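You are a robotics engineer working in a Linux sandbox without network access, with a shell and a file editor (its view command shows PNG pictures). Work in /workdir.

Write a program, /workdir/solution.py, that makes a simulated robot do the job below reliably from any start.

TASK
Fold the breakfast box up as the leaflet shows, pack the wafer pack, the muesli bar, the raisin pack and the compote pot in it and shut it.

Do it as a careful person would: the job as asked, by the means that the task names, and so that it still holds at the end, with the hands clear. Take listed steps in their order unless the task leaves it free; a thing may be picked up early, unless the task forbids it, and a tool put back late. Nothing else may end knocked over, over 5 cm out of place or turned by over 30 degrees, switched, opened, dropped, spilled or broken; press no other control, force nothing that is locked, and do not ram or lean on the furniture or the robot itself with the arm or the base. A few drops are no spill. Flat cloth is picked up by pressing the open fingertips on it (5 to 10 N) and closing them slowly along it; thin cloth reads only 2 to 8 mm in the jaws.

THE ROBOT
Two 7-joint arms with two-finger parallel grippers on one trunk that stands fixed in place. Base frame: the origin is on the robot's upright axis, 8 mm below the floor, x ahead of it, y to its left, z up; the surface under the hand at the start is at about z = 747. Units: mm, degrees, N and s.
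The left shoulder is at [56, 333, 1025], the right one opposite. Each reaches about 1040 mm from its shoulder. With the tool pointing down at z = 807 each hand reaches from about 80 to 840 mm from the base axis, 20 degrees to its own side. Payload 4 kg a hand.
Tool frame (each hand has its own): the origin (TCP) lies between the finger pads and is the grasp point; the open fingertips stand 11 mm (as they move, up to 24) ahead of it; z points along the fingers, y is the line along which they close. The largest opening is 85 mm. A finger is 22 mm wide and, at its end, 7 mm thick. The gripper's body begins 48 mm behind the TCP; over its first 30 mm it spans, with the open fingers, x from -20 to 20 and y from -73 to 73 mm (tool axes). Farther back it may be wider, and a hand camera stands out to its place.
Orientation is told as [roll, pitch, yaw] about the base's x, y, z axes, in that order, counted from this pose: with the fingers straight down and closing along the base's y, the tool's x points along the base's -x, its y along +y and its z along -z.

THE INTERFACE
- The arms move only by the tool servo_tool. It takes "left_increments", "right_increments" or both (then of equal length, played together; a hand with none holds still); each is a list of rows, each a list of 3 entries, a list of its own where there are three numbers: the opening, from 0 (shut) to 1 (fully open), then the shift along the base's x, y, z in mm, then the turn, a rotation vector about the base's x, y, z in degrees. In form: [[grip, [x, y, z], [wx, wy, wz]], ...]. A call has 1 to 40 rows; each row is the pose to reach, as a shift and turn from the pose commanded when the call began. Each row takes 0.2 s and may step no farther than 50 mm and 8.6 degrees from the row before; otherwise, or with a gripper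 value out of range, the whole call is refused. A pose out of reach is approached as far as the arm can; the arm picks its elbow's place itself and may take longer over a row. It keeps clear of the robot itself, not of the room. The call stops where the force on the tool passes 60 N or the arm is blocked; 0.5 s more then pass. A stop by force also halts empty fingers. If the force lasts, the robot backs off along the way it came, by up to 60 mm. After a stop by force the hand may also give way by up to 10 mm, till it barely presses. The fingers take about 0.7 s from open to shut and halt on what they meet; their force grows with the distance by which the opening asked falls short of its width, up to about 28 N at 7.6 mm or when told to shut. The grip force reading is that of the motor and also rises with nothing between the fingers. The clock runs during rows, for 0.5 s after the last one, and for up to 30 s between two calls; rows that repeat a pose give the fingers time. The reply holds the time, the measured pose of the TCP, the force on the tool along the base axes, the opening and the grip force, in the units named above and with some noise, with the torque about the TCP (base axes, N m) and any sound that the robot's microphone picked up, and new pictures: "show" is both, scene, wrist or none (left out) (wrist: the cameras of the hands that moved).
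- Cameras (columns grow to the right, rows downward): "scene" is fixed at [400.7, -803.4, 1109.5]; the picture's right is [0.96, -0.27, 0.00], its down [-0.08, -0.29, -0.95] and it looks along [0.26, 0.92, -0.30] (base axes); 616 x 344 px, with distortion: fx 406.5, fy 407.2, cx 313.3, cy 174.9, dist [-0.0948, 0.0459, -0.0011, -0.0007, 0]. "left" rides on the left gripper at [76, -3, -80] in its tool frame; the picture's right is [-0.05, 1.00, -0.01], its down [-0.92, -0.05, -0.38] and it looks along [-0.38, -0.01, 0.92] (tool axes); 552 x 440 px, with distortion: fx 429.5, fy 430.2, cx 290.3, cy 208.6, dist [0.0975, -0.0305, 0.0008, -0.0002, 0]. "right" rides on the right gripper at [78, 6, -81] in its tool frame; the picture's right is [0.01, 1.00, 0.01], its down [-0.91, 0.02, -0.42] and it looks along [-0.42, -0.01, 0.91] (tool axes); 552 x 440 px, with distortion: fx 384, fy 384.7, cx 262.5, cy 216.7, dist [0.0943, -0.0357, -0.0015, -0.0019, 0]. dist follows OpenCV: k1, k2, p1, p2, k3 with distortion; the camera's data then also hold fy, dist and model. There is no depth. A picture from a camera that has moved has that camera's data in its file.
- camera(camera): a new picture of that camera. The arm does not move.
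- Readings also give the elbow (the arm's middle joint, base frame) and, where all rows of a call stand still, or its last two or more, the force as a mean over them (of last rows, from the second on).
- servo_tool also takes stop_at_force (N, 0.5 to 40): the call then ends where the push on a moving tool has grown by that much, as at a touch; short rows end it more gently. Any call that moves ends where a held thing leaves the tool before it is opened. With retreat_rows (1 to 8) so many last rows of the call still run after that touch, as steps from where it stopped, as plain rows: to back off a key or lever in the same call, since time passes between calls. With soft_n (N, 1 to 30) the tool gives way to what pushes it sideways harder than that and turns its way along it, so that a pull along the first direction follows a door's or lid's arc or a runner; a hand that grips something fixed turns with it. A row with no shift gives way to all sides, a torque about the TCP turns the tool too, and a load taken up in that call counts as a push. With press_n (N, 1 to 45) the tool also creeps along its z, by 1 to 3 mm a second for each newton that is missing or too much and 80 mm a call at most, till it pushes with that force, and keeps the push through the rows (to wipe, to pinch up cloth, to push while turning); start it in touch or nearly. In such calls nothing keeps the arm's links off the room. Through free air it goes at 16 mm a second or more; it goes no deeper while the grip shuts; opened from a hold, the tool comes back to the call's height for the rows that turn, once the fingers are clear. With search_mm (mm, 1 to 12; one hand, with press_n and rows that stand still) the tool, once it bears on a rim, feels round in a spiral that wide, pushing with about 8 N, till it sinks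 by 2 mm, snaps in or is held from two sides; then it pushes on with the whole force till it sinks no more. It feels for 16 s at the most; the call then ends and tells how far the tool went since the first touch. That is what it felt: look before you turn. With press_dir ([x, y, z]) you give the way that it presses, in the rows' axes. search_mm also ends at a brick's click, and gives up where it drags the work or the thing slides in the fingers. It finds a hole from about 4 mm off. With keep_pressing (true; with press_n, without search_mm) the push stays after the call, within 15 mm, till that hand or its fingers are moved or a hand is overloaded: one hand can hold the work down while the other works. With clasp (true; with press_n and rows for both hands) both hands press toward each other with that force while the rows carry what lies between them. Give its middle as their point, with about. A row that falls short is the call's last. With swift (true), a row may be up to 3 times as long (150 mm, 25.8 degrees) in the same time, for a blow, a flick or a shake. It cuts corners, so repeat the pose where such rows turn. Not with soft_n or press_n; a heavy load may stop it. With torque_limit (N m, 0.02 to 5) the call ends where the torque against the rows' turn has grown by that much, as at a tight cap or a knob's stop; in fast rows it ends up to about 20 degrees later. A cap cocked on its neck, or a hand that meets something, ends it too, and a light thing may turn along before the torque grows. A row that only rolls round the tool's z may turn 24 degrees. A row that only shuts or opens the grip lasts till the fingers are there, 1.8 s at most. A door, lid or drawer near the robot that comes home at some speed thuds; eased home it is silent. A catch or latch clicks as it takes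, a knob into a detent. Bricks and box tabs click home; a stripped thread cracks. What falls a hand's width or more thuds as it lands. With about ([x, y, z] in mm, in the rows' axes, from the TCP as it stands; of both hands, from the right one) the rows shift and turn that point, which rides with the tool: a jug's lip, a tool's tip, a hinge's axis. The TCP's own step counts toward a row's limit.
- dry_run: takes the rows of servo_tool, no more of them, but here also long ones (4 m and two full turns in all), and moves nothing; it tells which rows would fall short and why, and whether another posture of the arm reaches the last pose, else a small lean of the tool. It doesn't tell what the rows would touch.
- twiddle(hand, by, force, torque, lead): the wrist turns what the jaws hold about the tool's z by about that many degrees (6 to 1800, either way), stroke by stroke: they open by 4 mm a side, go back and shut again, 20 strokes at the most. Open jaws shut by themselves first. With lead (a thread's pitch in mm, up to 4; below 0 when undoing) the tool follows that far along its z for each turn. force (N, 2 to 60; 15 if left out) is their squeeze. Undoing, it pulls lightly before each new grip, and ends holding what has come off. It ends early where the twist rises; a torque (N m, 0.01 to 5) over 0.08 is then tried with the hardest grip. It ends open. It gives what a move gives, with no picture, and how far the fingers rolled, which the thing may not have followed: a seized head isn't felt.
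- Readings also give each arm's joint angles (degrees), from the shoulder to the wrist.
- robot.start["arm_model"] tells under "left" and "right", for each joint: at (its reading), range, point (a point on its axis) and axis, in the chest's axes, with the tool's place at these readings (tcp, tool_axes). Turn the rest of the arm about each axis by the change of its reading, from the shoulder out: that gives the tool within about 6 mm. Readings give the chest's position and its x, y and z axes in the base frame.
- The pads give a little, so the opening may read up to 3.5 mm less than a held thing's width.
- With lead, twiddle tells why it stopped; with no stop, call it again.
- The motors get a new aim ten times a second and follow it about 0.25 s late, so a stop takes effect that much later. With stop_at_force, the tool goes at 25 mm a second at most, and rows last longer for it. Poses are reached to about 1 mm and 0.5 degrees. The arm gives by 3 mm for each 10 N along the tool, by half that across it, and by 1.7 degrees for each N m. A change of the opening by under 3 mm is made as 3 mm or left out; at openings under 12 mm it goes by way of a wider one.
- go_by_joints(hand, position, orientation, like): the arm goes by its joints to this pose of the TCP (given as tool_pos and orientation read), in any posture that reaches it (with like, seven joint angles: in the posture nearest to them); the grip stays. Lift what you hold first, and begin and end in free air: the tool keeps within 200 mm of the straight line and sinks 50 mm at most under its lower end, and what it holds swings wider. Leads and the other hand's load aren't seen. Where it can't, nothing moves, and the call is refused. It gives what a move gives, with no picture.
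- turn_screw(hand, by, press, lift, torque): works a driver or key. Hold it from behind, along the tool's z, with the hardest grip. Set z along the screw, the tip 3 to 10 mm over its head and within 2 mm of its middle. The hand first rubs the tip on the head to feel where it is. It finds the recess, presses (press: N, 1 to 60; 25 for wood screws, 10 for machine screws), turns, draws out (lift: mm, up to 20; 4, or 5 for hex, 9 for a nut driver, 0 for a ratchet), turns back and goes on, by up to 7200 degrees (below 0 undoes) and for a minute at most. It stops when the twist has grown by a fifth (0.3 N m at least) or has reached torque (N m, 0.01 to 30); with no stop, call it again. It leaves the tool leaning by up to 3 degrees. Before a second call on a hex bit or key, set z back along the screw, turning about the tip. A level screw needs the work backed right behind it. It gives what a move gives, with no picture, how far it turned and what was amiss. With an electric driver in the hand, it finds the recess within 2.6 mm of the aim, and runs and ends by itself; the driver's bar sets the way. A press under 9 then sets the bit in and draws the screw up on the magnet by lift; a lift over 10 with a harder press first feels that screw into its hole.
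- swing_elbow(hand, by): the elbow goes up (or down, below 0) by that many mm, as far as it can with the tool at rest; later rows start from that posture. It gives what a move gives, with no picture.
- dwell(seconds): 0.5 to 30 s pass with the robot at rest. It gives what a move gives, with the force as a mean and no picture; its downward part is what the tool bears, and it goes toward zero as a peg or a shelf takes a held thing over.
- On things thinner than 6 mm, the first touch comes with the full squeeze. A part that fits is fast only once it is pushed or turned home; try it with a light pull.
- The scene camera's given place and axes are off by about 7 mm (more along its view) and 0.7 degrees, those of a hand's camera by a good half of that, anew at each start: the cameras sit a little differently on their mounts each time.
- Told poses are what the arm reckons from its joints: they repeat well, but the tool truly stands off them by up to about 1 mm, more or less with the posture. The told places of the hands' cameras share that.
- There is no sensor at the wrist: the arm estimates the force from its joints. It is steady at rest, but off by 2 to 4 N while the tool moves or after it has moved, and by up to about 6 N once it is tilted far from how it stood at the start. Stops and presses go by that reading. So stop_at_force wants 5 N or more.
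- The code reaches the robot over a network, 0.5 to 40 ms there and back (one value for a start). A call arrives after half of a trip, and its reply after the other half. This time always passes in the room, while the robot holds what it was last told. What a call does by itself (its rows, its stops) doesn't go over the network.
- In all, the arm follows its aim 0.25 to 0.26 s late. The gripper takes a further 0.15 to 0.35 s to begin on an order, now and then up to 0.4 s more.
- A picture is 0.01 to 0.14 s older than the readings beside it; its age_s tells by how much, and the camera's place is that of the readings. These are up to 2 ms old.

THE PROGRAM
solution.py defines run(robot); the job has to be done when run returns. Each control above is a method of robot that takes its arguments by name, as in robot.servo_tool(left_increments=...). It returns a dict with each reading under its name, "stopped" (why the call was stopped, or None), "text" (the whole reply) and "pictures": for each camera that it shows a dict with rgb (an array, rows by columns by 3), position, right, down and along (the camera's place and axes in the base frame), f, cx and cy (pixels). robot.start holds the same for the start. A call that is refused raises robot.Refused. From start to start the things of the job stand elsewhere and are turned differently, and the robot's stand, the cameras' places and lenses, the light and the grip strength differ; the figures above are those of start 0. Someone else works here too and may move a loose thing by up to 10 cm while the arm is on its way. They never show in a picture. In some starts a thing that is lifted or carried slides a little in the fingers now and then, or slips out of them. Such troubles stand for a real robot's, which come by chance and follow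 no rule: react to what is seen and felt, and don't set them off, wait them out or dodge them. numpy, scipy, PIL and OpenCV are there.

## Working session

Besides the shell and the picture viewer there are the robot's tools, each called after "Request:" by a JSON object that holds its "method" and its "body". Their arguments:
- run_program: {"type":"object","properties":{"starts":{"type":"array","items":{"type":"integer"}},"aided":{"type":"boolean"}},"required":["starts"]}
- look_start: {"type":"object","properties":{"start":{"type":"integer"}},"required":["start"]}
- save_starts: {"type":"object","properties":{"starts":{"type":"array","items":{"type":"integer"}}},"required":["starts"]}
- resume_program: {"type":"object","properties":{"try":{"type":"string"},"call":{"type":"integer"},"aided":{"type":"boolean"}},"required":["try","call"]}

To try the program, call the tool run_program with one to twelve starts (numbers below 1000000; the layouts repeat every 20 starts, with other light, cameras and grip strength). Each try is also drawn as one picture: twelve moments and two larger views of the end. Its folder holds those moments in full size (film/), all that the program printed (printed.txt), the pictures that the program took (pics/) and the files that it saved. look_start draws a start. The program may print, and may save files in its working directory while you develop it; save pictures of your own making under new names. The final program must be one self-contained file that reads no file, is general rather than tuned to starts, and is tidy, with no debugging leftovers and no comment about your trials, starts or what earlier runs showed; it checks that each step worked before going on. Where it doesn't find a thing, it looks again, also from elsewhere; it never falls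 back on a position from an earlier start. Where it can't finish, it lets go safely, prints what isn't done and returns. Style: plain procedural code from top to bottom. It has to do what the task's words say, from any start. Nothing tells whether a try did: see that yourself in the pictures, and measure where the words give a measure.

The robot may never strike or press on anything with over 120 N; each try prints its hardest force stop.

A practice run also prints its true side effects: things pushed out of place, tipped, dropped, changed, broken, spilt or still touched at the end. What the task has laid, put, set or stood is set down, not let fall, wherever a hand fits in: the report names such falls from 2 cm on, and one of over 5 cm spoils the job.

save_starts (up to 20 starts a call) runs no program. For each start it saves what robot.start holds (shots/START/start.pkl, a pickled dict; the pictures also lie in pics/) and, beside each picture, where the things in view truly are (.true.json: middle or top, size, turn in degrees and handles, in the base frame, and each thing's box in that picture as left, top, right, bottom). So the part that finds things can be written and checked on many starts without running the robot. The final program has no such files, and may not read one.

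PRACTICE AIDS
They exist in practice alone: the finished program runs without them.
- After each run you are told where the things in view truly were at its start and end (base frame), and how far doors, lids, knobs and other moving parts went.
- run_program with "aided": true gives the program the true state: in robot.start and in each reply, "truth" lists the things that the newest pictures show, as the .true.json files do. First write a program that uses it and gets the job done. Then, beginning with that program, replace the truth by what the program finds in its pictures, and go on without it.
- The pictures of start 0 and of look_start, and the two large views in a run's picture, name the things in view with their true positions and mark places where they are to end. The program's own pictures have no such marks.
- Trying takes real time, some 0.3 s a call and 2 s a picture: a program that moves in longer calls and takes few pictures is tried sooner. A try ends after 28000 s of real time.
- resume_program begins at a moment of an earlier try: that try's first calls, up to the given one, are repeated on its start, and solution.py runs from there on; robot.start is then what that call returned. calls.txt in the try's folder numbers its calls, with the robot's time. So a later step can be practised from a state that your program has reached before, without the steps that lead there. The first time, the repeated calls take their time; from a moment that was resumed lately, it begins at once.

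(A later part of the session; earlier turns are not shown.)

```bash
cd /workdir && wc -l dev/*.py && cat dev/core.py
```

```text
  208 dev/core.py
   39 dev/e1.py
   57 dev/e2.py
   31 dev/e3.py
   39 dev/e4.py
   37 dev/e5.py
   15 dev/ed.py
   26 dev/fitk.py
   28 dev/harness.py
  397 dev/j1.py
  363 dev/j2.py
   31 dev/lab.py
   41 dev/lab2.py
   22 dev/off.py
   32 dev/s1.py
  396 dev/see.py
   14 dev/sh.py
   93 dev/shim.py
   17 dev/t_meas.py
    8 dev/x1.py
   74 dev/xp.py
 1968 total
import re

import numpy as np
import cv2
from scipy.spatial.transform import Rotation as Rot, Slerp

HANDS = ("left", "right")
DOWN = np.diag([-1.0, 1.0, -1.0])
JOINT_GIVE = 1e-6 * np.array([0.9, 0.85, 1.6, 1.35, 2.7, 2.5, 2.5])  # rad for each N mm
WRIST = 309.0  # from the wrist's centre to the TCP
U, V, W = np.eye(3)

# The blank in the box frame: panel -> (parent, the way out from its crease, the crease's place that way, outline).
PANELS = {
    "base": (None, U, 0, [(-96.5, -86.6), (96.5, -86.6), (96.5, 86.6), (-96.5, 86.6)]),
    "front wall": ("base", V, 86.6, [(-96.5, 86.6), (96.5, 86.6), (96.5, 139.6), (-96.5, 139.6)]),
    "wall top": ("front wall", V, 139.6, [(-92.5, 139.6), (92.5, 139.6), (92.5, 146.4), (-92.5, 146.4)]),
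    "inner wall": ("wall top", V, 146.4, [(-92.5, 146.4), (92.5, 146.4), (90.7, 196.9), (-90.7, 196.9)]),
    "back wall": ("base", -V, 86.6, [(-96.5, -86.6), (96.5, -86.6), (96.5, -139.6), (-96.5, -139.6)]),
    "lid": ("back wall", -V, 139.6, [(-92.1, -139.6), (92.1, -139.6), (92.1, -302.6), (-92.1, -302.6)]),
    "flap": ("lid", -V, 302.6, [(-88, -302.6), (88, -302.6), (75.7, -347.4), (-75.7, -347.4)]),
}
SIDES = {1: "far", -1: "near"}
ENDS = {1: "front", -1: "back"}
for s_, side_ in SIDES.items():
    PANELS[side_ + " side"] = ("base", s_ * U, 96.5, [(s_ * u_, v_) for u_, v_ in ((96.5, -83.2), (149.5, -83.2), (149.5, 83.2), (96.5, 83.2))])
    PANELS[side_ + " tab"] = ("inner wall", V, 196.9, [(s_ * u_, v_) for u_, v_ in ((35, 196.9), (70, 196.9), (69, 199.9), (36, 199.9))])
    PANELS[side_ + " wing"] = ("lid", s_ * U, 92.1, [(s_ * u_, v_) for u_, v_ in (
        (92.1, -145), (105, -150), (117, -160), (128, -176), (137.5, -195), (137.5, -278), (92.1, -296))])
    for t_, end_ in ENDS.items():
        PANELS[f"{side_} {end_} ear"] = (side_ + " side", t_ * V, 83.2, [(s_ * u_, t_ * v_) for u_, v_ in (
            (99, 83.2), (99, 143.1), (137.7, 143.1), (147.7, 123), (147.7, 83.2))])

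# Food: name -> (usual length, width, height; hue of its colour against the table's tint, in degrees).
FOOD = {
    "wafer pack": ((101, 45.3, 22.5), 180),
    "muesli bar": ((105.5, 32.2, 18), 42),
    "compote pot": ((52.5, 52.5, 24), -33),
    "raisin pack": ((62, 42.1, 20.5), -69),
}
POT, WAFERS = "compote pot", "wafer pack"
FLOOR = 3.0  # the card's thickness
MAP_CORNER, MAP_HALF, MAP_CELL = np.array([100.0, -760.0]), np.array([520.0, 760.0]), 2.0
S = {}


def unit(v):
    v = np.asarray(v, float)
    return v / np.linalg.norm(v)


def rot(axis, degrees):
    return Rot.from_rotvec(unit(axis) * np.radians(degrees)).as_matrix()


def told_pose(reply, hand):
    axes = Rot.from_euler("xyz", reply[hand + "_orientation"], degrees=True).as_matrix() @ DOWN
    return np.array(reply[hand + "_tool_pos"], float), axes


def begin(robot):
    S.update(robot=robot, start=robot.start, last=robot.start, cmd={}, fix={h: np.zeros(6) for h in HANDS},
             grey={}, brown={}, angles={}, locked=[], food={}, held=None, table=742.0)
    for h in HANDS:
        S["cmd"][h] = (*told_pose(robot.start, h), min(85.0, robot.start[h + "_opening"]))


def resync(hand):
    S["cmd"][hand] = (*told_pose(S["last"], hand), S["cmd"][hand][2])


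def between(a, b, t):
    turn = Rot.from_matrix(b[1] @ a[1].T).as_rotvec()
    return a[0] + (b[0] - a[0]) * t, Rot.from_rotvec(turn * t).as_matrix() @ a[1], a[2] + (b[2] - a[2]) * t


def move(paths, step=30.0, turn=7.0, hold=0, carrying=False, **options):
    """paths: hand -> list of (tcp, axes, opening mm); lists of equal length are played together."""
    paths = {h: (p if isinstance(p, list) else [p]) for h, p in paths.items()}
    rows = {h: [] for h in paths}
    at = {h: S["cmd"][h] for h in paths}
    for k in range(max(len(p) for p in paths.values())):
        to = {h: p[min(k, len(p) - 1)] for h, p in paths.items()}
        n = 1
        for h in paths:
            angle = np.degrees(Rot.from_matrix(to[h][1] @ at[h][1].T).magnitude())
            n = max(n, int(np.ceil(np.linalg.norm(to[h][0] - at[h][0]) / step - 1e-6)), int(np.ceil(angle / turn - 1e-6)))
        for h in paths:
            rows[h] += [between(at[h], to[h], (i + 1) / n) for i in range(n)]
        at = to
    for h in paths:
        rows[h] += [rows[h][-1]] * hold
    while any(rows.values()):
        call = {}
        for h in rows:
            p0, r0, _ = S["cmd"][h]
            call[h + "_increments"] = [
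                [float(np.clip(g / 85.0, 0, 1)), (p - p0).tolist(), np.degrees(Rot.from_matrix(r @ r0.T).as_rotvec()).tolist()]
                for p, r, g in rows[h][:40]]
        reply = S["last"] = S["robot"].servo_tool(**call, **options)
        if not reply["stopped"]:
            S["cmd"].update({h: rows[h][:40][-1] for h in rows})
            for h in rows:
                if h + " hand out of reach" in reply["text"]:
                    resync(h)
            rows = {h: rows[h][40:] for h in rows}
            continue
        row = re.search(r"row (\d+)", reply["stopped"])
        done = int(row.group(1)) - 1 if row else 0
        S["cmd"].update({h: rows[h][min(done, len(rows[h]) - 1)] for h in rows})
        for h in HANDS:
            resync(h)
        if "left the tool" not in reply["stopped"] or carrying:
            break
        rows = {h: rows[h][done:][:1] + rows[h][done:] for h in rows}
    return reply


def jump(hand, pose, like=None):
    angles = Rot.from_matrix(pose[1] @ DOWN).as_euler("xyz", degrees=True)
    extra = {} if like is None else {"like": [float(a) for a in like]}
    S["last"] = S["robot"].go_by_joints(hand=hand, position=[float(x) for x in pose[0]], orientation=angles.tolist(), **extra)
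    S["cmd"][hand] = (np.array(pose[0], float), pose[1], S["cmd"][hand][2])
    return S["last"]


def tool_axes(z, x):
    z = unit(z)
    x = unit(np.asarray(x, float) - z * np.dot(x, z))
    return np.column_stack([x, np.cross(z, x), z])


def tip_reach(opening):
    """How far the fingertips stand ahead of the TCP."""
    return 11.0 - 44.0 + np.sqrt(57.5 ** 2 - (37.0 - (85.0 - opening) / 2) ** 2)


def project(pic, points):
    axes = np.array([pic["right"], pic["down"], pic["along"]], float)
    c = (np.asarray(points, float) - np.asarray(pic["position"], float)) @ axes.T
    depth = np.maximum(c[..., 2], 1e-3)
    x, y = c[..., 0] / depth, c[..., 1] / depth
    k1, k2, p1, p2, k3 = pic.get("dist", np.zeros(5))
    r2 = np.minimum(x * x + y * y, 1.3)
    radial = 1 + r2 * (k1 + r2 * (k2 + r2 * k3))
    u = x * radial + 2 * p1 * x * y + p2 * (r2 + 2 * x * x)
    v = y * radial + p1 * (r2 + 2 * y * y) + 2 * p2 * x * y
    return np.stack([pic["f"] * u + pic["cx"], pic.get("fy", pic["f"]) * v + pic["cy"]], -1)


def arm_frames(hand, joints):
    """TCP, tool axes, joint points and joint axes (base frame) at these joint angles."""
    start = S["start"]
    model = start["arm_model"][hand]
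    chest = np.array(start["chest axes"], float).T
    turn, shift = chest, np.array(start["chest position"], float)
    points, axes = [], []
    for at, point, axis, q in zip(model["at"], np.array(model["point"]), np.array(model["axis"]), joints):
        points.append(turn @ point + shift)
        axes.append(turn @ axis)
        step = rot(axis, q - at)
        shift = shift + turn @ (point - step @ point)
        turn = turn @ step
    return turn @ np.array(model["tcp"]) + shift, turn @ np.array(model["tool_axes"]).T, np.array(points), np.array(axes)


def jacobian(tcp, points, axes):
    return np.vstack([np.cross(axes, tcp - points).T, axes.T])


def solve_arm(hand, pose, seed):
    """Joint angles near seed that reach the pose with some play in every joint, or None."""
    limits = np.array(S["start"]["arm_model"][hand]["range"], float) + [4, -4]
    limits[3, 0] = 14
    q = np.clip(np.array(seed, float), *limits.T)
    weight = np.array([1, 1, 1, 300, 300, 300.0])
    for _ in range(60):
        tcp, axes, points, joint_axes = arm_frames(hand, q)
        error = np.r_[pose[0] - tcp, Rot.from_matrix(pose[1] @ axes.T).as_rotvec()] * weight
        if np.linalg.norm(error) < 0.5:
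            return q
        jac = jacobian(tcp, points, joint_axes) * weight[:, None]
        step = np.degrees(jac.T @ np.linalg.solve(jac @ jac.T + 200 * np.eye(6), error))
        q = np.clip(q + step * min(1, 20 / np.abs(step).max()), *limits.T)
    return None


def easy_posture(hand, pose):
    """An elbow-up posture that reaches the pose, with the wrist's last joint far from its ends."""
    side = 1 if hand == "left" else -1
    shoulder = np.array(S["start"]["arm_model"][hand]["point"][1])
    wrist = pose[0] - WRIST * pose[1][:, 2] - shoulder
    heading = np.degrees(np.arctan2(wrist[1], wrist[0]))
    seed = np.array([-side * (heading + 12 * side), 35, 22 * side, 75, -12 * side, 72, 0.0])
    axes = arm_frames(hand, seed)[1]
    seed[6] = np.degrees(np.arctan2(pose[1][:, 0] @ axes[:, 1], pose[1][:, 0] @ axes[:, 0])) * side
    return solve_arm(hand, pose, seed)


def pushing(hand, pose, force):
    """The pose to command so that the yielding arm stands at pose while its fingertips push with force."""
    joints = S["last"][hand + "_joint angles"]
    solved = solve_arm(hand, pose, joints)
    tcp, _, points, axes = arm_frames(hand, joints if solved is None else solved)
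    jac, along = jacobian(tcp, points, axes), pose[1][:, 2]
    load = np.r_[force, np.cross(along * tip_reach(pose[2]), force)]
    give = jac @ (JOINT_GIVE * (jac.T @ load)) + np.r_[0.31 * along * (along @ force), 9e-6 * load[3:]]
    return pose[0] + give[:3], Rot.from_rotvec(give[3:]).as_matrix() @ pose[1], pose[2]
```

```bash
cd /workdir && cat dev/see.py
```

```text
# ---------------------------------------------------------------- pictures

def robot_balls(own):
    """Balls (centre, radius) that cover both arms as they stand; of the hand own, just the fingers."""
    balls = []
    for hand in HANDS:
        tcp, axes = told_pose(S["last"], hand)
        opening = min(85.0, S["last"][hand + "_opening"])
        local = [(0, s * (opening / 2 + out), tip_reach(opening) - back, r) for s in (-1, 1)
                 for out, back, r in ((5, 5, 15), (6, 16, 15), (7, 28, 15), (16, 48, 26), (18, 70, 28))]
        if hand != own:
            local += [(0, 0, -z, 52) for z in range(80, 320, 33)] + [(78, y, -95, 36) for y in (-30, 0, 30)] + [(-45, 0, -95, 36)]
            wrist, elbow = tcp - WRIST * axes[:, 2], np.array(S["last"][hand + "_elbow"], float)
            balls += [(*(wrist + (elbow - wrist) * t), 62) for t in np.linspace(0, 1, 9)]
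        balls += [(*(tcp + axes @ b[:3]), b[3]) for b in local]
    return np.array(balls)


def corrected(pic):
    """The picture with its camera shifted (mm) and turned (mrad), in the camera's own axes, as it was found to sit."""
    (position, axes), fix = pic["told"], S["fix"][pic["camera"]]
    right, down, along = cv2.Rodrigues(np.asarray(fix[3:], float) / 1000)[0] @ axes
    return {**pic, "position": position + fix[:3] @ axes, "right": right, "down": down, "along": along}


def prepared(pic, camera):
    axes = np.array([pic["right"], pic["down"], pic["along"]], float)
    pic = {**pic, "camera": camera, "told": (np.array(pic["position"], float), axes)}
    rgb = cv2.GaussianBlur(pic["rgb"].astype(np.float32), (0, 0), 0.7) + 12
    r, g, b = np.log(rgb).transpose(2, 0, 1)
    pic["tint"], pic["light"] = np.dstack([r - b, g - (r + b) / 2]), np.log(rgb.mean(2))
    rows, cols = r.shape
    grid = np.dstack(np.meshgrid(np.arange(1.5, cols, 4), np.arange(1.5, rows, 4)))
    balls = robot_balls(camera)
    to_ball = balls[:, :3] - pic["told"][0]
    far = np.linalg.norm(to_ball, axis=1)
    hit = rays(pic, grid.reshape(-1, 2)) @ to_ball.T > np.sqrt(np.maximum(far ** 2 - balls[:, 3] ** 2, 1))
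    pic["open"] = cv2.resize((~hit.any(1)).reshape(grid.shape[:2]).astype(np.float32), (cols, rows))
    pic["open"][[0, 1, -2, -1]] = pic["open"][:, [0, 1, -2, -1]] = 0
    return corrected(pic)


def take(camera):
    return prepared(S["robot"].camera(camera=camera)["pictures"][camera], camera)


def rays(pic, pixels):
    matrix = np.array([[pic["f"], 0, pic["cx"]], [0, pic.get("fy", pic["f"]), pic["cy"]], [0, 0, 1]], float)
    flat = cv2.undistortPoints(np.asarray(pixels, float)[:, None], matrix, np.array(pic.get("dist", np.zeros(5)), float))[:, 0]
    out = np.c_[flat, np.ones(len(flat))] @ np.array([pic["right"], pic["down"], pic["along"]], float)
    return out / np.linalg.norm(out, axis=1, keepdims=True)


def sample(image, pixels):
    pixels = np.asarray(pixels, np.float32)
    if pixels.ndim == 2:
        return sample(image, pixels[None])[0]
    return cv2.remap(image, pixels[..., 0], pixels[..., 1], cv2.INTER_LINEAR, borderValue=0)


def level_grid(middle, half, cell, z):
    xs, ys = (middle[k] + np.arange(-half[k], half[k] + cell / 2, cell) for k in (0, 1))
    return np.dstack([*np.meshgrid(xs, ys, indexing="ij"), np.full((len(xs), len(ys)), z)])


def learn_table_tint(pics):
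    """The commonest tint on the work top, for each camera: all colours are told against it."""
    grid = level_grid((600, 0), (220, 560), 5, S["table"])
    for camera in {p["camera"] for p in pics}:
        tints = []
        for pic in (p for p in pics if p["camera"] == camera):
            pixels = project(pic, grid)
            tints.append(sample(cv2.blur(pic["tint"], (3, 3)), pixels)[(sample(pic["open"], pixels) > 0.99) & (sample(pic["light"], pixels) > 4.2)])
        tints = np.vstack(tints)
        tints = tints[tints[:, 0] < np.percentile(tints[:, 0], 15) + 0.15]
        S["grey"][camera] = np.median(tints, 0)


def tint(pic):
    return pic["tint"] - S["grey"][pic["camera"]].astype(np.float32)


def learn_card_tint(pics):
    for camera in HANDS:
        warm = []
        for pic in (corrected(p) for p in pics if p["camera"] == camera):
            card = draw_solids(pic["light"].shape, [project(pic, world(c)) for c in folded({}).values()])
            warm.append(tint(pic)[..., 0][card * pic["open"] > 0.9])
        S["brown"][camera] = np.median(np.concatenate(warm))


def card_map(pic):
    """About 1 on brown card and 0 on the table."""
    warm, green = tint(pic).transpose(2, 0, 1)
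    return np.clip(np.minimum(warm / S["brown"].get(pic["camera"], 0.34), 1.15) - 6 * np.maximum(np.abs(green - 0.15 * warm) - 0.12, 0), 0, None).astype(np.float32)


# ---------------------------------------------------------------- the box

def set_box(x, y, yaw):
    """The box frame: u away from the robot, v toward the front wall, w up from the table."""
    v = np.array([-np.sin(np.radians(yaw)), np.cos(np.radians(yaw)), 0])
    S["box"] = np.array([x, y, yaw], float)
    S["origin"], S["axes"] = np.array([x, y, S["table"]]), np.column_stack([np.cross(v, W) * np.sign(v[1] or 1), v, W])
    S["front"], S["back"] = HANDS if v[1] >= 0 else HANDS[::-1]


def world(points):
    return S["origin"] + np.asarray(points, float) @ S["axes"].T


def in_box(points):
    return (np.asarray(points, float) - S["origin"]) @ S["axes"]


def folded(angles):
    """For each panel its corners in the box frame: first those of the outer face, then those of the inner."""
    frames, corners = {None: (np.eye(3), np.zeros(3))}, {}
    for name, (parent, out, at, outline) in PANELS.items():
        turn, shift = frames[parent]
        if angles.get(name):
            step, pivot = rot(np.cross(out, W), angles[name]), out * at + 1.5 * W
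            turn, shift = turn @ step, shift + turn @ (pivot - step @ pivot)
        frames[name] = turn, shift
        corners[name] = np.array([(*p, w) for w in (0, 3) for p in outline]) @ turn.T + shift
    return corners


def draw_solids(shape, solids):
    mask = np.zeros(shape, np.float32)
    for pixels in solids:
        cv2.fillConvexPoly(mask, cv2.convexHull(np.round(np.clip(pixels, -2000, 2000) * 16).astype(np.int32)), 1, shift=4)
    return mask


def outline_matches(pic, search):
    """Points of the box's outline, each with the pixel nearby where the card really ends and the normal; and how many are in view."""
    mask = draw_solids(pic["light"].shape, [project(pic, world(c)) for c in folded(S["angles"]).values()])
    weights, pixels, normals = rim_points(pic, PANELS)
    steps = np.arange(-search - 3, search + 3.1, 0.5)
    lines = pixels[:, None] + steps[:, None] * normals[:, None]
    beyond = pixels[:, None] + np.array([2, 3, 5, 8])[:, None] * normals[:, None]
    seen = (sample(mask, beyond).max(1) < 0.5) & (sample(pic["open"], lines).min(1) > 0.9)
    mean = cv2.blur(sample(card_map(pic), lines), (5, 1))
    inner, outer = mean[:, 3:-9], mean[:, 9:-3]
    drop = inner - outer
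    k = np.clip((drop * (1 - 0.3 * (steps[6:-6] / search) ** 2)).argmax(1), 1, drop.shape[1] - 2)
    i = np.arange(len(k))
    a, b, c = drop[i, k - 1], drop[i, k], drop[i, k + 1]
    offset = steps[k + 6] + 0.5 * np.clip((c - a) / (2 * np.maximum(2 * b - a - c, 1e-3)), -1, 1)
    good = seen & (b > 0.3) & (outer[i, k] < 0.5)
    return weights[good], (pixels + offset[:, None] * normals)[good], normals[good], seen.sum()


def fit_box(pics, cameras=(), searches=(14, 6, 3), height=False):
    """Fits the box's place and its loose creases to its outline; also the mounts of these cameras and the table's height if asked.
    Gives the share of the outline that was found where it should be, or 0 if too little of it is in view."""
    loose = [name for name, angle in S["angles"].items() if abs(angle) > 3 and name not in S["locked"]]
    expected = np.r_[S["box"], S["table"], [S["angles"][name] for name in loose], np.zeros(6 * len(cameras))]
    stiff = np.r_[0.1, 0.1, 0.3, 0.1, [0.3] * len(loose), [0.6, 0.6, 0.6, 0.3, 0.3, 0.3] * len(cameras)]
    x = np.concatenate([expected[:4 + len(loose)], *[S["fix"][c] for c in cameras]])

    def misses(x):
        S["table"] = x[3] if height else expected[3]
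        set_box(*x[:3])
        S["angles"].update(zip(loose, x[4:]))
        S["fix"].update(zip(cameras, x[4 + len(loose):].reshape(-1, 6).copy()))
        corners = box_corners()
        return np.concatenate([((project(corrected(p), m[0] @ corners) - m[1]) * m[2]).sum(1) for p, m in zip(pics, matches)])

    for search in searches:
        matches = [outline_matches(corrected(p), search) for p in pics]
        if sum(len(m[0]) for m in matches) < 25:
            return 0.0
        for _ in range(4):
            slopes = np.column_stack([misses(x + 0.01 * e) for e in np.eye(len(x))])
            off = misses(x)
            weight = 1 / np.sqrt(1 + (off / (search / 5)) ** 2)
            slopes = np.vstack([(slopes - off[:, None]) / 0.01 * weight[:, None], np.diag(stiff)])
            x = x - np.linalg.lstsq(slopes, np.r_[off * weight, stiff * (x - expected)], rcond=None)[0]
        off = misses(x)
    doubt = np.sqrt(np.diag(np.linalg.inv(slopes.T @ slopes))[:3]) * [1, 1, 2.5]
    return (doubt.max() < 1 or bool(cameras)) * (np.abs(off) < 1.5).sum() / sum(m[3] for m in matches)


def box_corners():
    return world(np.vstack(list(folded(S["angles"]).values())))


def rim_points(pic, names):
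    """Points round these panels' outlines in the picture: as weights on the box's corners, as pixels, and the outward normals."""
    corners = box_corners()
    flat, each = project(pic, corners).astype(np.float32), np.eye(len(corners))
    weights, ways, first = [], [], 0
    for name, (*_, outline) in PANELS.items():
        ring = first + cv2.convexHull(flat[first:first + 2 * len(outline)], returnPoints=False)[:, 0]
        first += 2 * len(outline)
        for a, b in zip(ring, np.roll(ring, -1)) if name in names else ():
            n = int(np.linalg.norm(corners[b] - corners[a]) / 5)
            weights.append(each[a] + np.outer((np.arange(n) + 0.5) / max(n, 1), each[b] - each[a]))
            ways.append(np.tile(unit(corners[b] - corners[a]), (n, 1)))
    weights = np.vstack(weights)
    pixels = project(pic, weights @ corners)
    way = project(pic, weights @ corners + np.vstack(ways)) - pixels
    return weights, pixels, way[:, ::-1] * [1, -1] / (np.linalg.norm(way, axis=1, keepdims=True) + 1e-9)


def measure(pic, name, least, most):
    """The angle of that panel's crease at which its outline, with all that hangs on it, lies best on the picture's edges."""
    names, card, scores = [name], card_map(pic), {}
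    for other, (parent, *_) in PANELS.items():
        names += [other] * (parent in names)
    for angle in np.arange(least, most, 1.0):
        S["angles"][name] = angle
        _, pixels, normals = rim_points(pic, names)
        edge = np.max([contrast(pic, pixels + k * normals, normals) for k in (-1.5, -0.5, 0.5)], 0)
        fits = np.minimum(edge / 0.08, 1) * (sample(card, pixels - 2.5 * normals) > 0.4) - 0.4
        scores[angle] = (fits * sample(pic["open"], pixels)).sum()
    S["angles"][name] = max(scores, key=scores.get)
    return S["angles"][name]


def search_box(pics, yaws):
    """Puts the box where its shadow, as each camera would cast it on the table, covers the card best."""
    cell, (x0, y0, _) = 5, S["box"]
    grid = level_grid((x0, y0), (650, 750), cell, S["table"])
    maps = []
    for pic in pics:
        pixels = project(pic, grid)
        maps.append(sample((2 * np.clip(2 * card_map(pic) - 0.5, 0, 1) - 1) * pic["open"], pixels))
    best, solids = (-np.inf, None), folded(S["angles"]).values()
    for yaw in yaws:
        set_box(x0, y0, yaw)
        score = 0
        for pic, seen in zip(pics, maps) if any(S["angles"].values()) else [(pics[0], np.clip(sum(maps), -1, 1))]:
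            eye = pic["position"] - S["origin"]
            cast = [eye + (c @ S["axes"].T - eye) * eye[2] / np.maximum(eye[2] - c[:, 2:], 20) for c in solids]
            mask = draw_solids((161, 161), [c[:, 1::-1] / cell + 80 for c in cast])
            pattern = 2.5 * mask - 1.5 * cv2.dilate(mask, np.ones((9, 9))) - 0.6 * cv2.erode(mask, np.ones((13, 13)))
            score = score + cv2.matchTemplate(seen, pattern, cv2.TM_CCORR)
        i, j = np.unravel_index(score.argmax(), score.shape)
        best = max(best, (score[i, j], (*grid[i + 80, j + 80, :2], yaw)))
    set_box(*best[1])


# ---------------------------------------------------------------- the table

def slopes_of(pic):
    """Slopes of the three colours along the picture's columns and rows, as shares of the brightness thereabouts."""
    if "slopes" not in pic:
        rgb = cv2.GaussianBlur(pic["rgb"].astype(np.float32), (0, 0), 0.8)
        level = cv2.GaussianBlur(rgb.mean(2), (0, 0), 8)[..., None] + 20
        pic["slopes"] = [cv2.Sobel(rgb, cv2.CV_32F, *d, scale=1 / 8) / level for d in ((1, 0), (0, 1))]
    return pic["slopes"]


def contrast(pic, pixels, normals):
    across, down = slopes_of(pic)
    return np.linalg.norm(sample(across, pixels) * normals[..., :1] + sample(down, pixels) * normals[..., 1:], axis=-1) / 1.7


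def to_map(points):
    return ((np.asarray(points, float)[..., :2] - MAP_CORNER) / MAP_CELL)[..., ::-1]


def disc(radius):
    n = 2 * int(round(radius / MAP_CELL)) + 1
    return cv2.getStructuringElement(cv2.MORPH_ELLIPSE, (n, n))


def plain(pic):
    """Pixels that show nothing but smooth table."""
    smooth = np.hypot(*[cv2.GaussianBlur(s.mean(2), (0, 0), 0.7) for s in slopes_of(pic)]) < 0.022
    return smooth & (np.linalg.norm(cv2.blur(tint(pic), (5, 5)), axis=2) < 0.1)


def bare_beside(pics, grid, known):
    """The cells of bare table that join up with the known ones."""
    top = np.zeros_like(known)
    for pic in pics:
        bare = sample(plain(pic) * pic["open"], project(pic, grid)) > 0.9
        labels = cv2.connectedComponents(cv2.erode(bare.astype(np.uint8), disc(10)))[1]
        beside = np.bincount(labels[known > 0], minlength=labels.max() + 1) > 30
        top |= cv2.dilate((beside[labels] & (labels > 0)).astype(np.uint8), disc(14))
    return top


def map_table(pics):
    """Maps the work top round the flat blank (top), all beyond its near edge (inside), and its other borders (fence)."""
    grid = level_grid(MAP_CORNER + MAP_HALF, MAP_HALF, MAP_CELL, S["table"])
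    blank = draw_solids(grid.shape[:2], [to_map(world(c)) for c in folded({}).values()]).astype(np.uint8)
    top = bare_beside(pics, grid, cv2.dilate(blank, disc(26)))
    point, normal = near_edge(top)
    depth = (grid - point) @ normal
    seamless = [{**{k: v for k, v in p.items() if k != "slopes"}, "rgb": cv2.medianBlur(p["rgb"], 15)} for p in pics]
    top |= bare_beside(seamless, grid, cv2.erode(top, disc(20))) * (np.abs(grid[..., 1]) > 400)
    top = cv2.morphologyEx(np.pad(top | cv2.dilate(blank, disc(10)), 40), cv2.MORPH_CLOSE, disc(60))[40:-40, 40:-40]
    S["inside"], S["top"] = depth > 0, (top > 0) & (depth > 0)
    border = grid[(top > cv2.erode(top, disc(2))) & (depth > 60)][::8]
    S["fence"] = np.vstack([border + w * W for w in range(20, 260, 40)])


def near_edge(top):
    """The table's near edge as a point and the normal into the table."""
    columns = np.flatnonzero(top.any(0))
    rim = MAP_CORNER + MAP_CELL * np.c_[top.argmax(0)[columns], columns]
    best = (-np.inf,)
    for angle in np.radians(np.arange(-30, 30, 0.5)):
        depth = rim @ [np.cos(angle), np.sin(angle)]
        for at in np.percentile(depth, [5, 15, 30, 45]):
            best = max(best, ((np.abs(depth - at) < 5).sum() - (depth < at - 15).sum(), at, angle))
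    normal = np.array([np.cos(best[2]), np.sin(best[2]), 0])
    return best[1] * normal, normal


# ---------------------------------------------------------------- the food

def food_corners(name, place, floor=0.0):
    """place: x, y, the heading of its length in degrees, length, width, height."""
    x, y, yaw, length, width, height = place
    if name == POT:
        ring = [(np.cos(a) * width / 2, np.sin(a) * width / 2) for a in np.arange(20) * np.pi / 10]
    else:
        ring = [(a * length / 2, b * width / 2) for a, b in ((1, 1), (-1, 1), (-1, -1), (1, -1))]
    return np.array([(*p, w) for w in (0, height) for p in ring]) @ rot(W, yaw).T + [x, y, S["table"] + floor]


def colour_map(pic, name):
    warm, green = tint(pic).transpose(2, 0, 1)
    off = np.abs((np.degrees(np.arctan2(green, warm)) - FOOD[name][1] + 180) % 360 - 180)
    strength = np.clip((np.hypot(warm, green) - 0.1) / 0.2, 0, 1) * np.clip((24 - off) / 8, 0, 1)
    return (strength * (pic["light"] > 3.6) * pic["open"]).astype(np.float32)


def colour_spots(pics, name):
    """Up to three places on the table where the pictures show this food's colour."""
    grid = level_grid(MAP_CORNER + MAP_HALF, MAP_HALF, 4, S["table"] + FOOD[name][0][2])
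    seen = [cv2.GaussianBlur(sample(colour_map(p, name), project(p, grid)), (0, 0), 3.5) for p in pics]
    on_top = sample(cv2.dilate(S["top"].astype(np.float32), np.ones((41, 41))), to_map(grid))
    score = (np.max(seen, 0) + 0.2 * np.sum(seen, 0)) * (0.25 + 0.75 * on_top)
    spots = []
    while len(spots) < 3 and score.max() > 0.05:
        spots.append(grid[np.unravel_index(score.argmax(), score.shape)])
        score[np.linalg.norm(grid - spots[-1], axis=2) < 80] = 0
    return spots


def food_marks(name, scale):
    """Points along the rim of the food's top and of its white label, with their normals; and points on its coloured part."""
    length, width, _ = np.array(FOOD[name][0]) * scale
    if name == POT:
        normals = np.exp(2j * np.pi * np.arange(200) / 200)
        return np.r_[0.5 * normals, 0.39 * normals] * width, np.r_[normals, normals], 0.445 * width * normals
    along, across = np.arange(-length / 2, length / 2, 0.5), 1j * np.arange(-width / 2, width / 2, 0.25)
    points = np.concatenate([along + 1j * k * width for k in (-0.5, -0.1, 0.5)] + [across + k * length for k in (-0.5, 0.5)])
    return points, np.where(np.arange(len(points)) < 3 * len(along), 1j, 1), np.r_[along, along + 0.42j * width]


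def edge_field(pic, grid, cell):
    """The direction of the edges on this grid, as complex numbers of twice the angle and a size below 1."""
    pixels = project(pic, grid)
    rgb = sample(cv2.GaussianBlur(pic["rgb"].astype(np.float32), (0, 0), 0.5 * cell), pixels)
    level = cv2.GaussianBlur(rgb.mean(2), (0, 0), 6 / cell)[..., None] + 20
    slope = (cv2.Sobel(rgb, cv2.CV_32F, 0, 1) + 1j * cv2.Sobel(rgb, cv2.CV_32F, 1, 0)) / (8 * cell * level)
    return (slope ** 2).mean(2) / ((np.abs(slope) ** 2).mean(2) + 0.04 ** 2)


def fit_food(pics, name, spot, reach=34, floor=0.0):
    """The food's likeliest place within reach of spot, and how well its edges and colour fit there (0 to about 1)."""
    size = np.array(FOOD[name][0])
    best = (0.0, spot[0], spot[1], 0.0, 1.0)
    for cell, reach, yaws, scales in ((2.0, reach, range(0, 360, 4), (-0.045, 0, 0.045)), (0.8, 4, range(-3, 4), np.arange(-3, 4) * 0.015)):
        n = int((np.hypot(*size[:2]) * 0.55 + 2) / cell)
        grid = level_grid(best[1:3], [cell * (n + int(reach / cell))] * 2, cell, S["table"] + floor + size[2])
        seen, count = 0, np.zeros(grid.shape[:2])
        for pic in pics:
            shown = sample(cv2.erode(pic["open"], np.ones((5, 5))), project(pic, grid))
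            if shown.mean() > 0.2:
                edges = edge_field(pic, grid, cell)
                seen = seen + np.dstack([edges.real, edges.imag, sample(colour_map(pic, name), project(pic, grid))]) * shown[..., None]
                count += shown
        if not count.any():
            return None, 0.0
        seen, tried = (seen / np.maximum(count, 1)[..., None]).astype(np.float32), []
        for scale in best[4] + np.array(scales):
            points, normals, coloured = food_marks(name, scale)
            for yaw in best[3] + np.array([0] if name == POT else yaws):
                turn, pattern = np.exp(1j * np.radians(yaw)), np.zeros((2 * n + 1, 2 * n + 1, 3), np.float32)
                twice = (normals * turn) ** 2
                for at, value in ((points * turn, np.c_[twice.real, twice.imag, 0 * twice.real]), (coloured * turn, np.array([0, 0, 0.3]))):
                    np.add.at(pattern, (np.round(at.real / cell).astype(int) + n, np.round(at.imag / cell).astype(int) + n), value / len(at))
                score = cv2.matchTemplate(seen, pattern, cv2.TM_CCORR)
                i, j = np.unravel_index(score.argmax(), score.shape)
                tried.append((score[i, j], *grid[i + n, j + n, :2], yaw, scale))
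        best = max(tried)
    return np.array([*best[1:4], *size[:2] * best[4], size[2]]), best[0]
```

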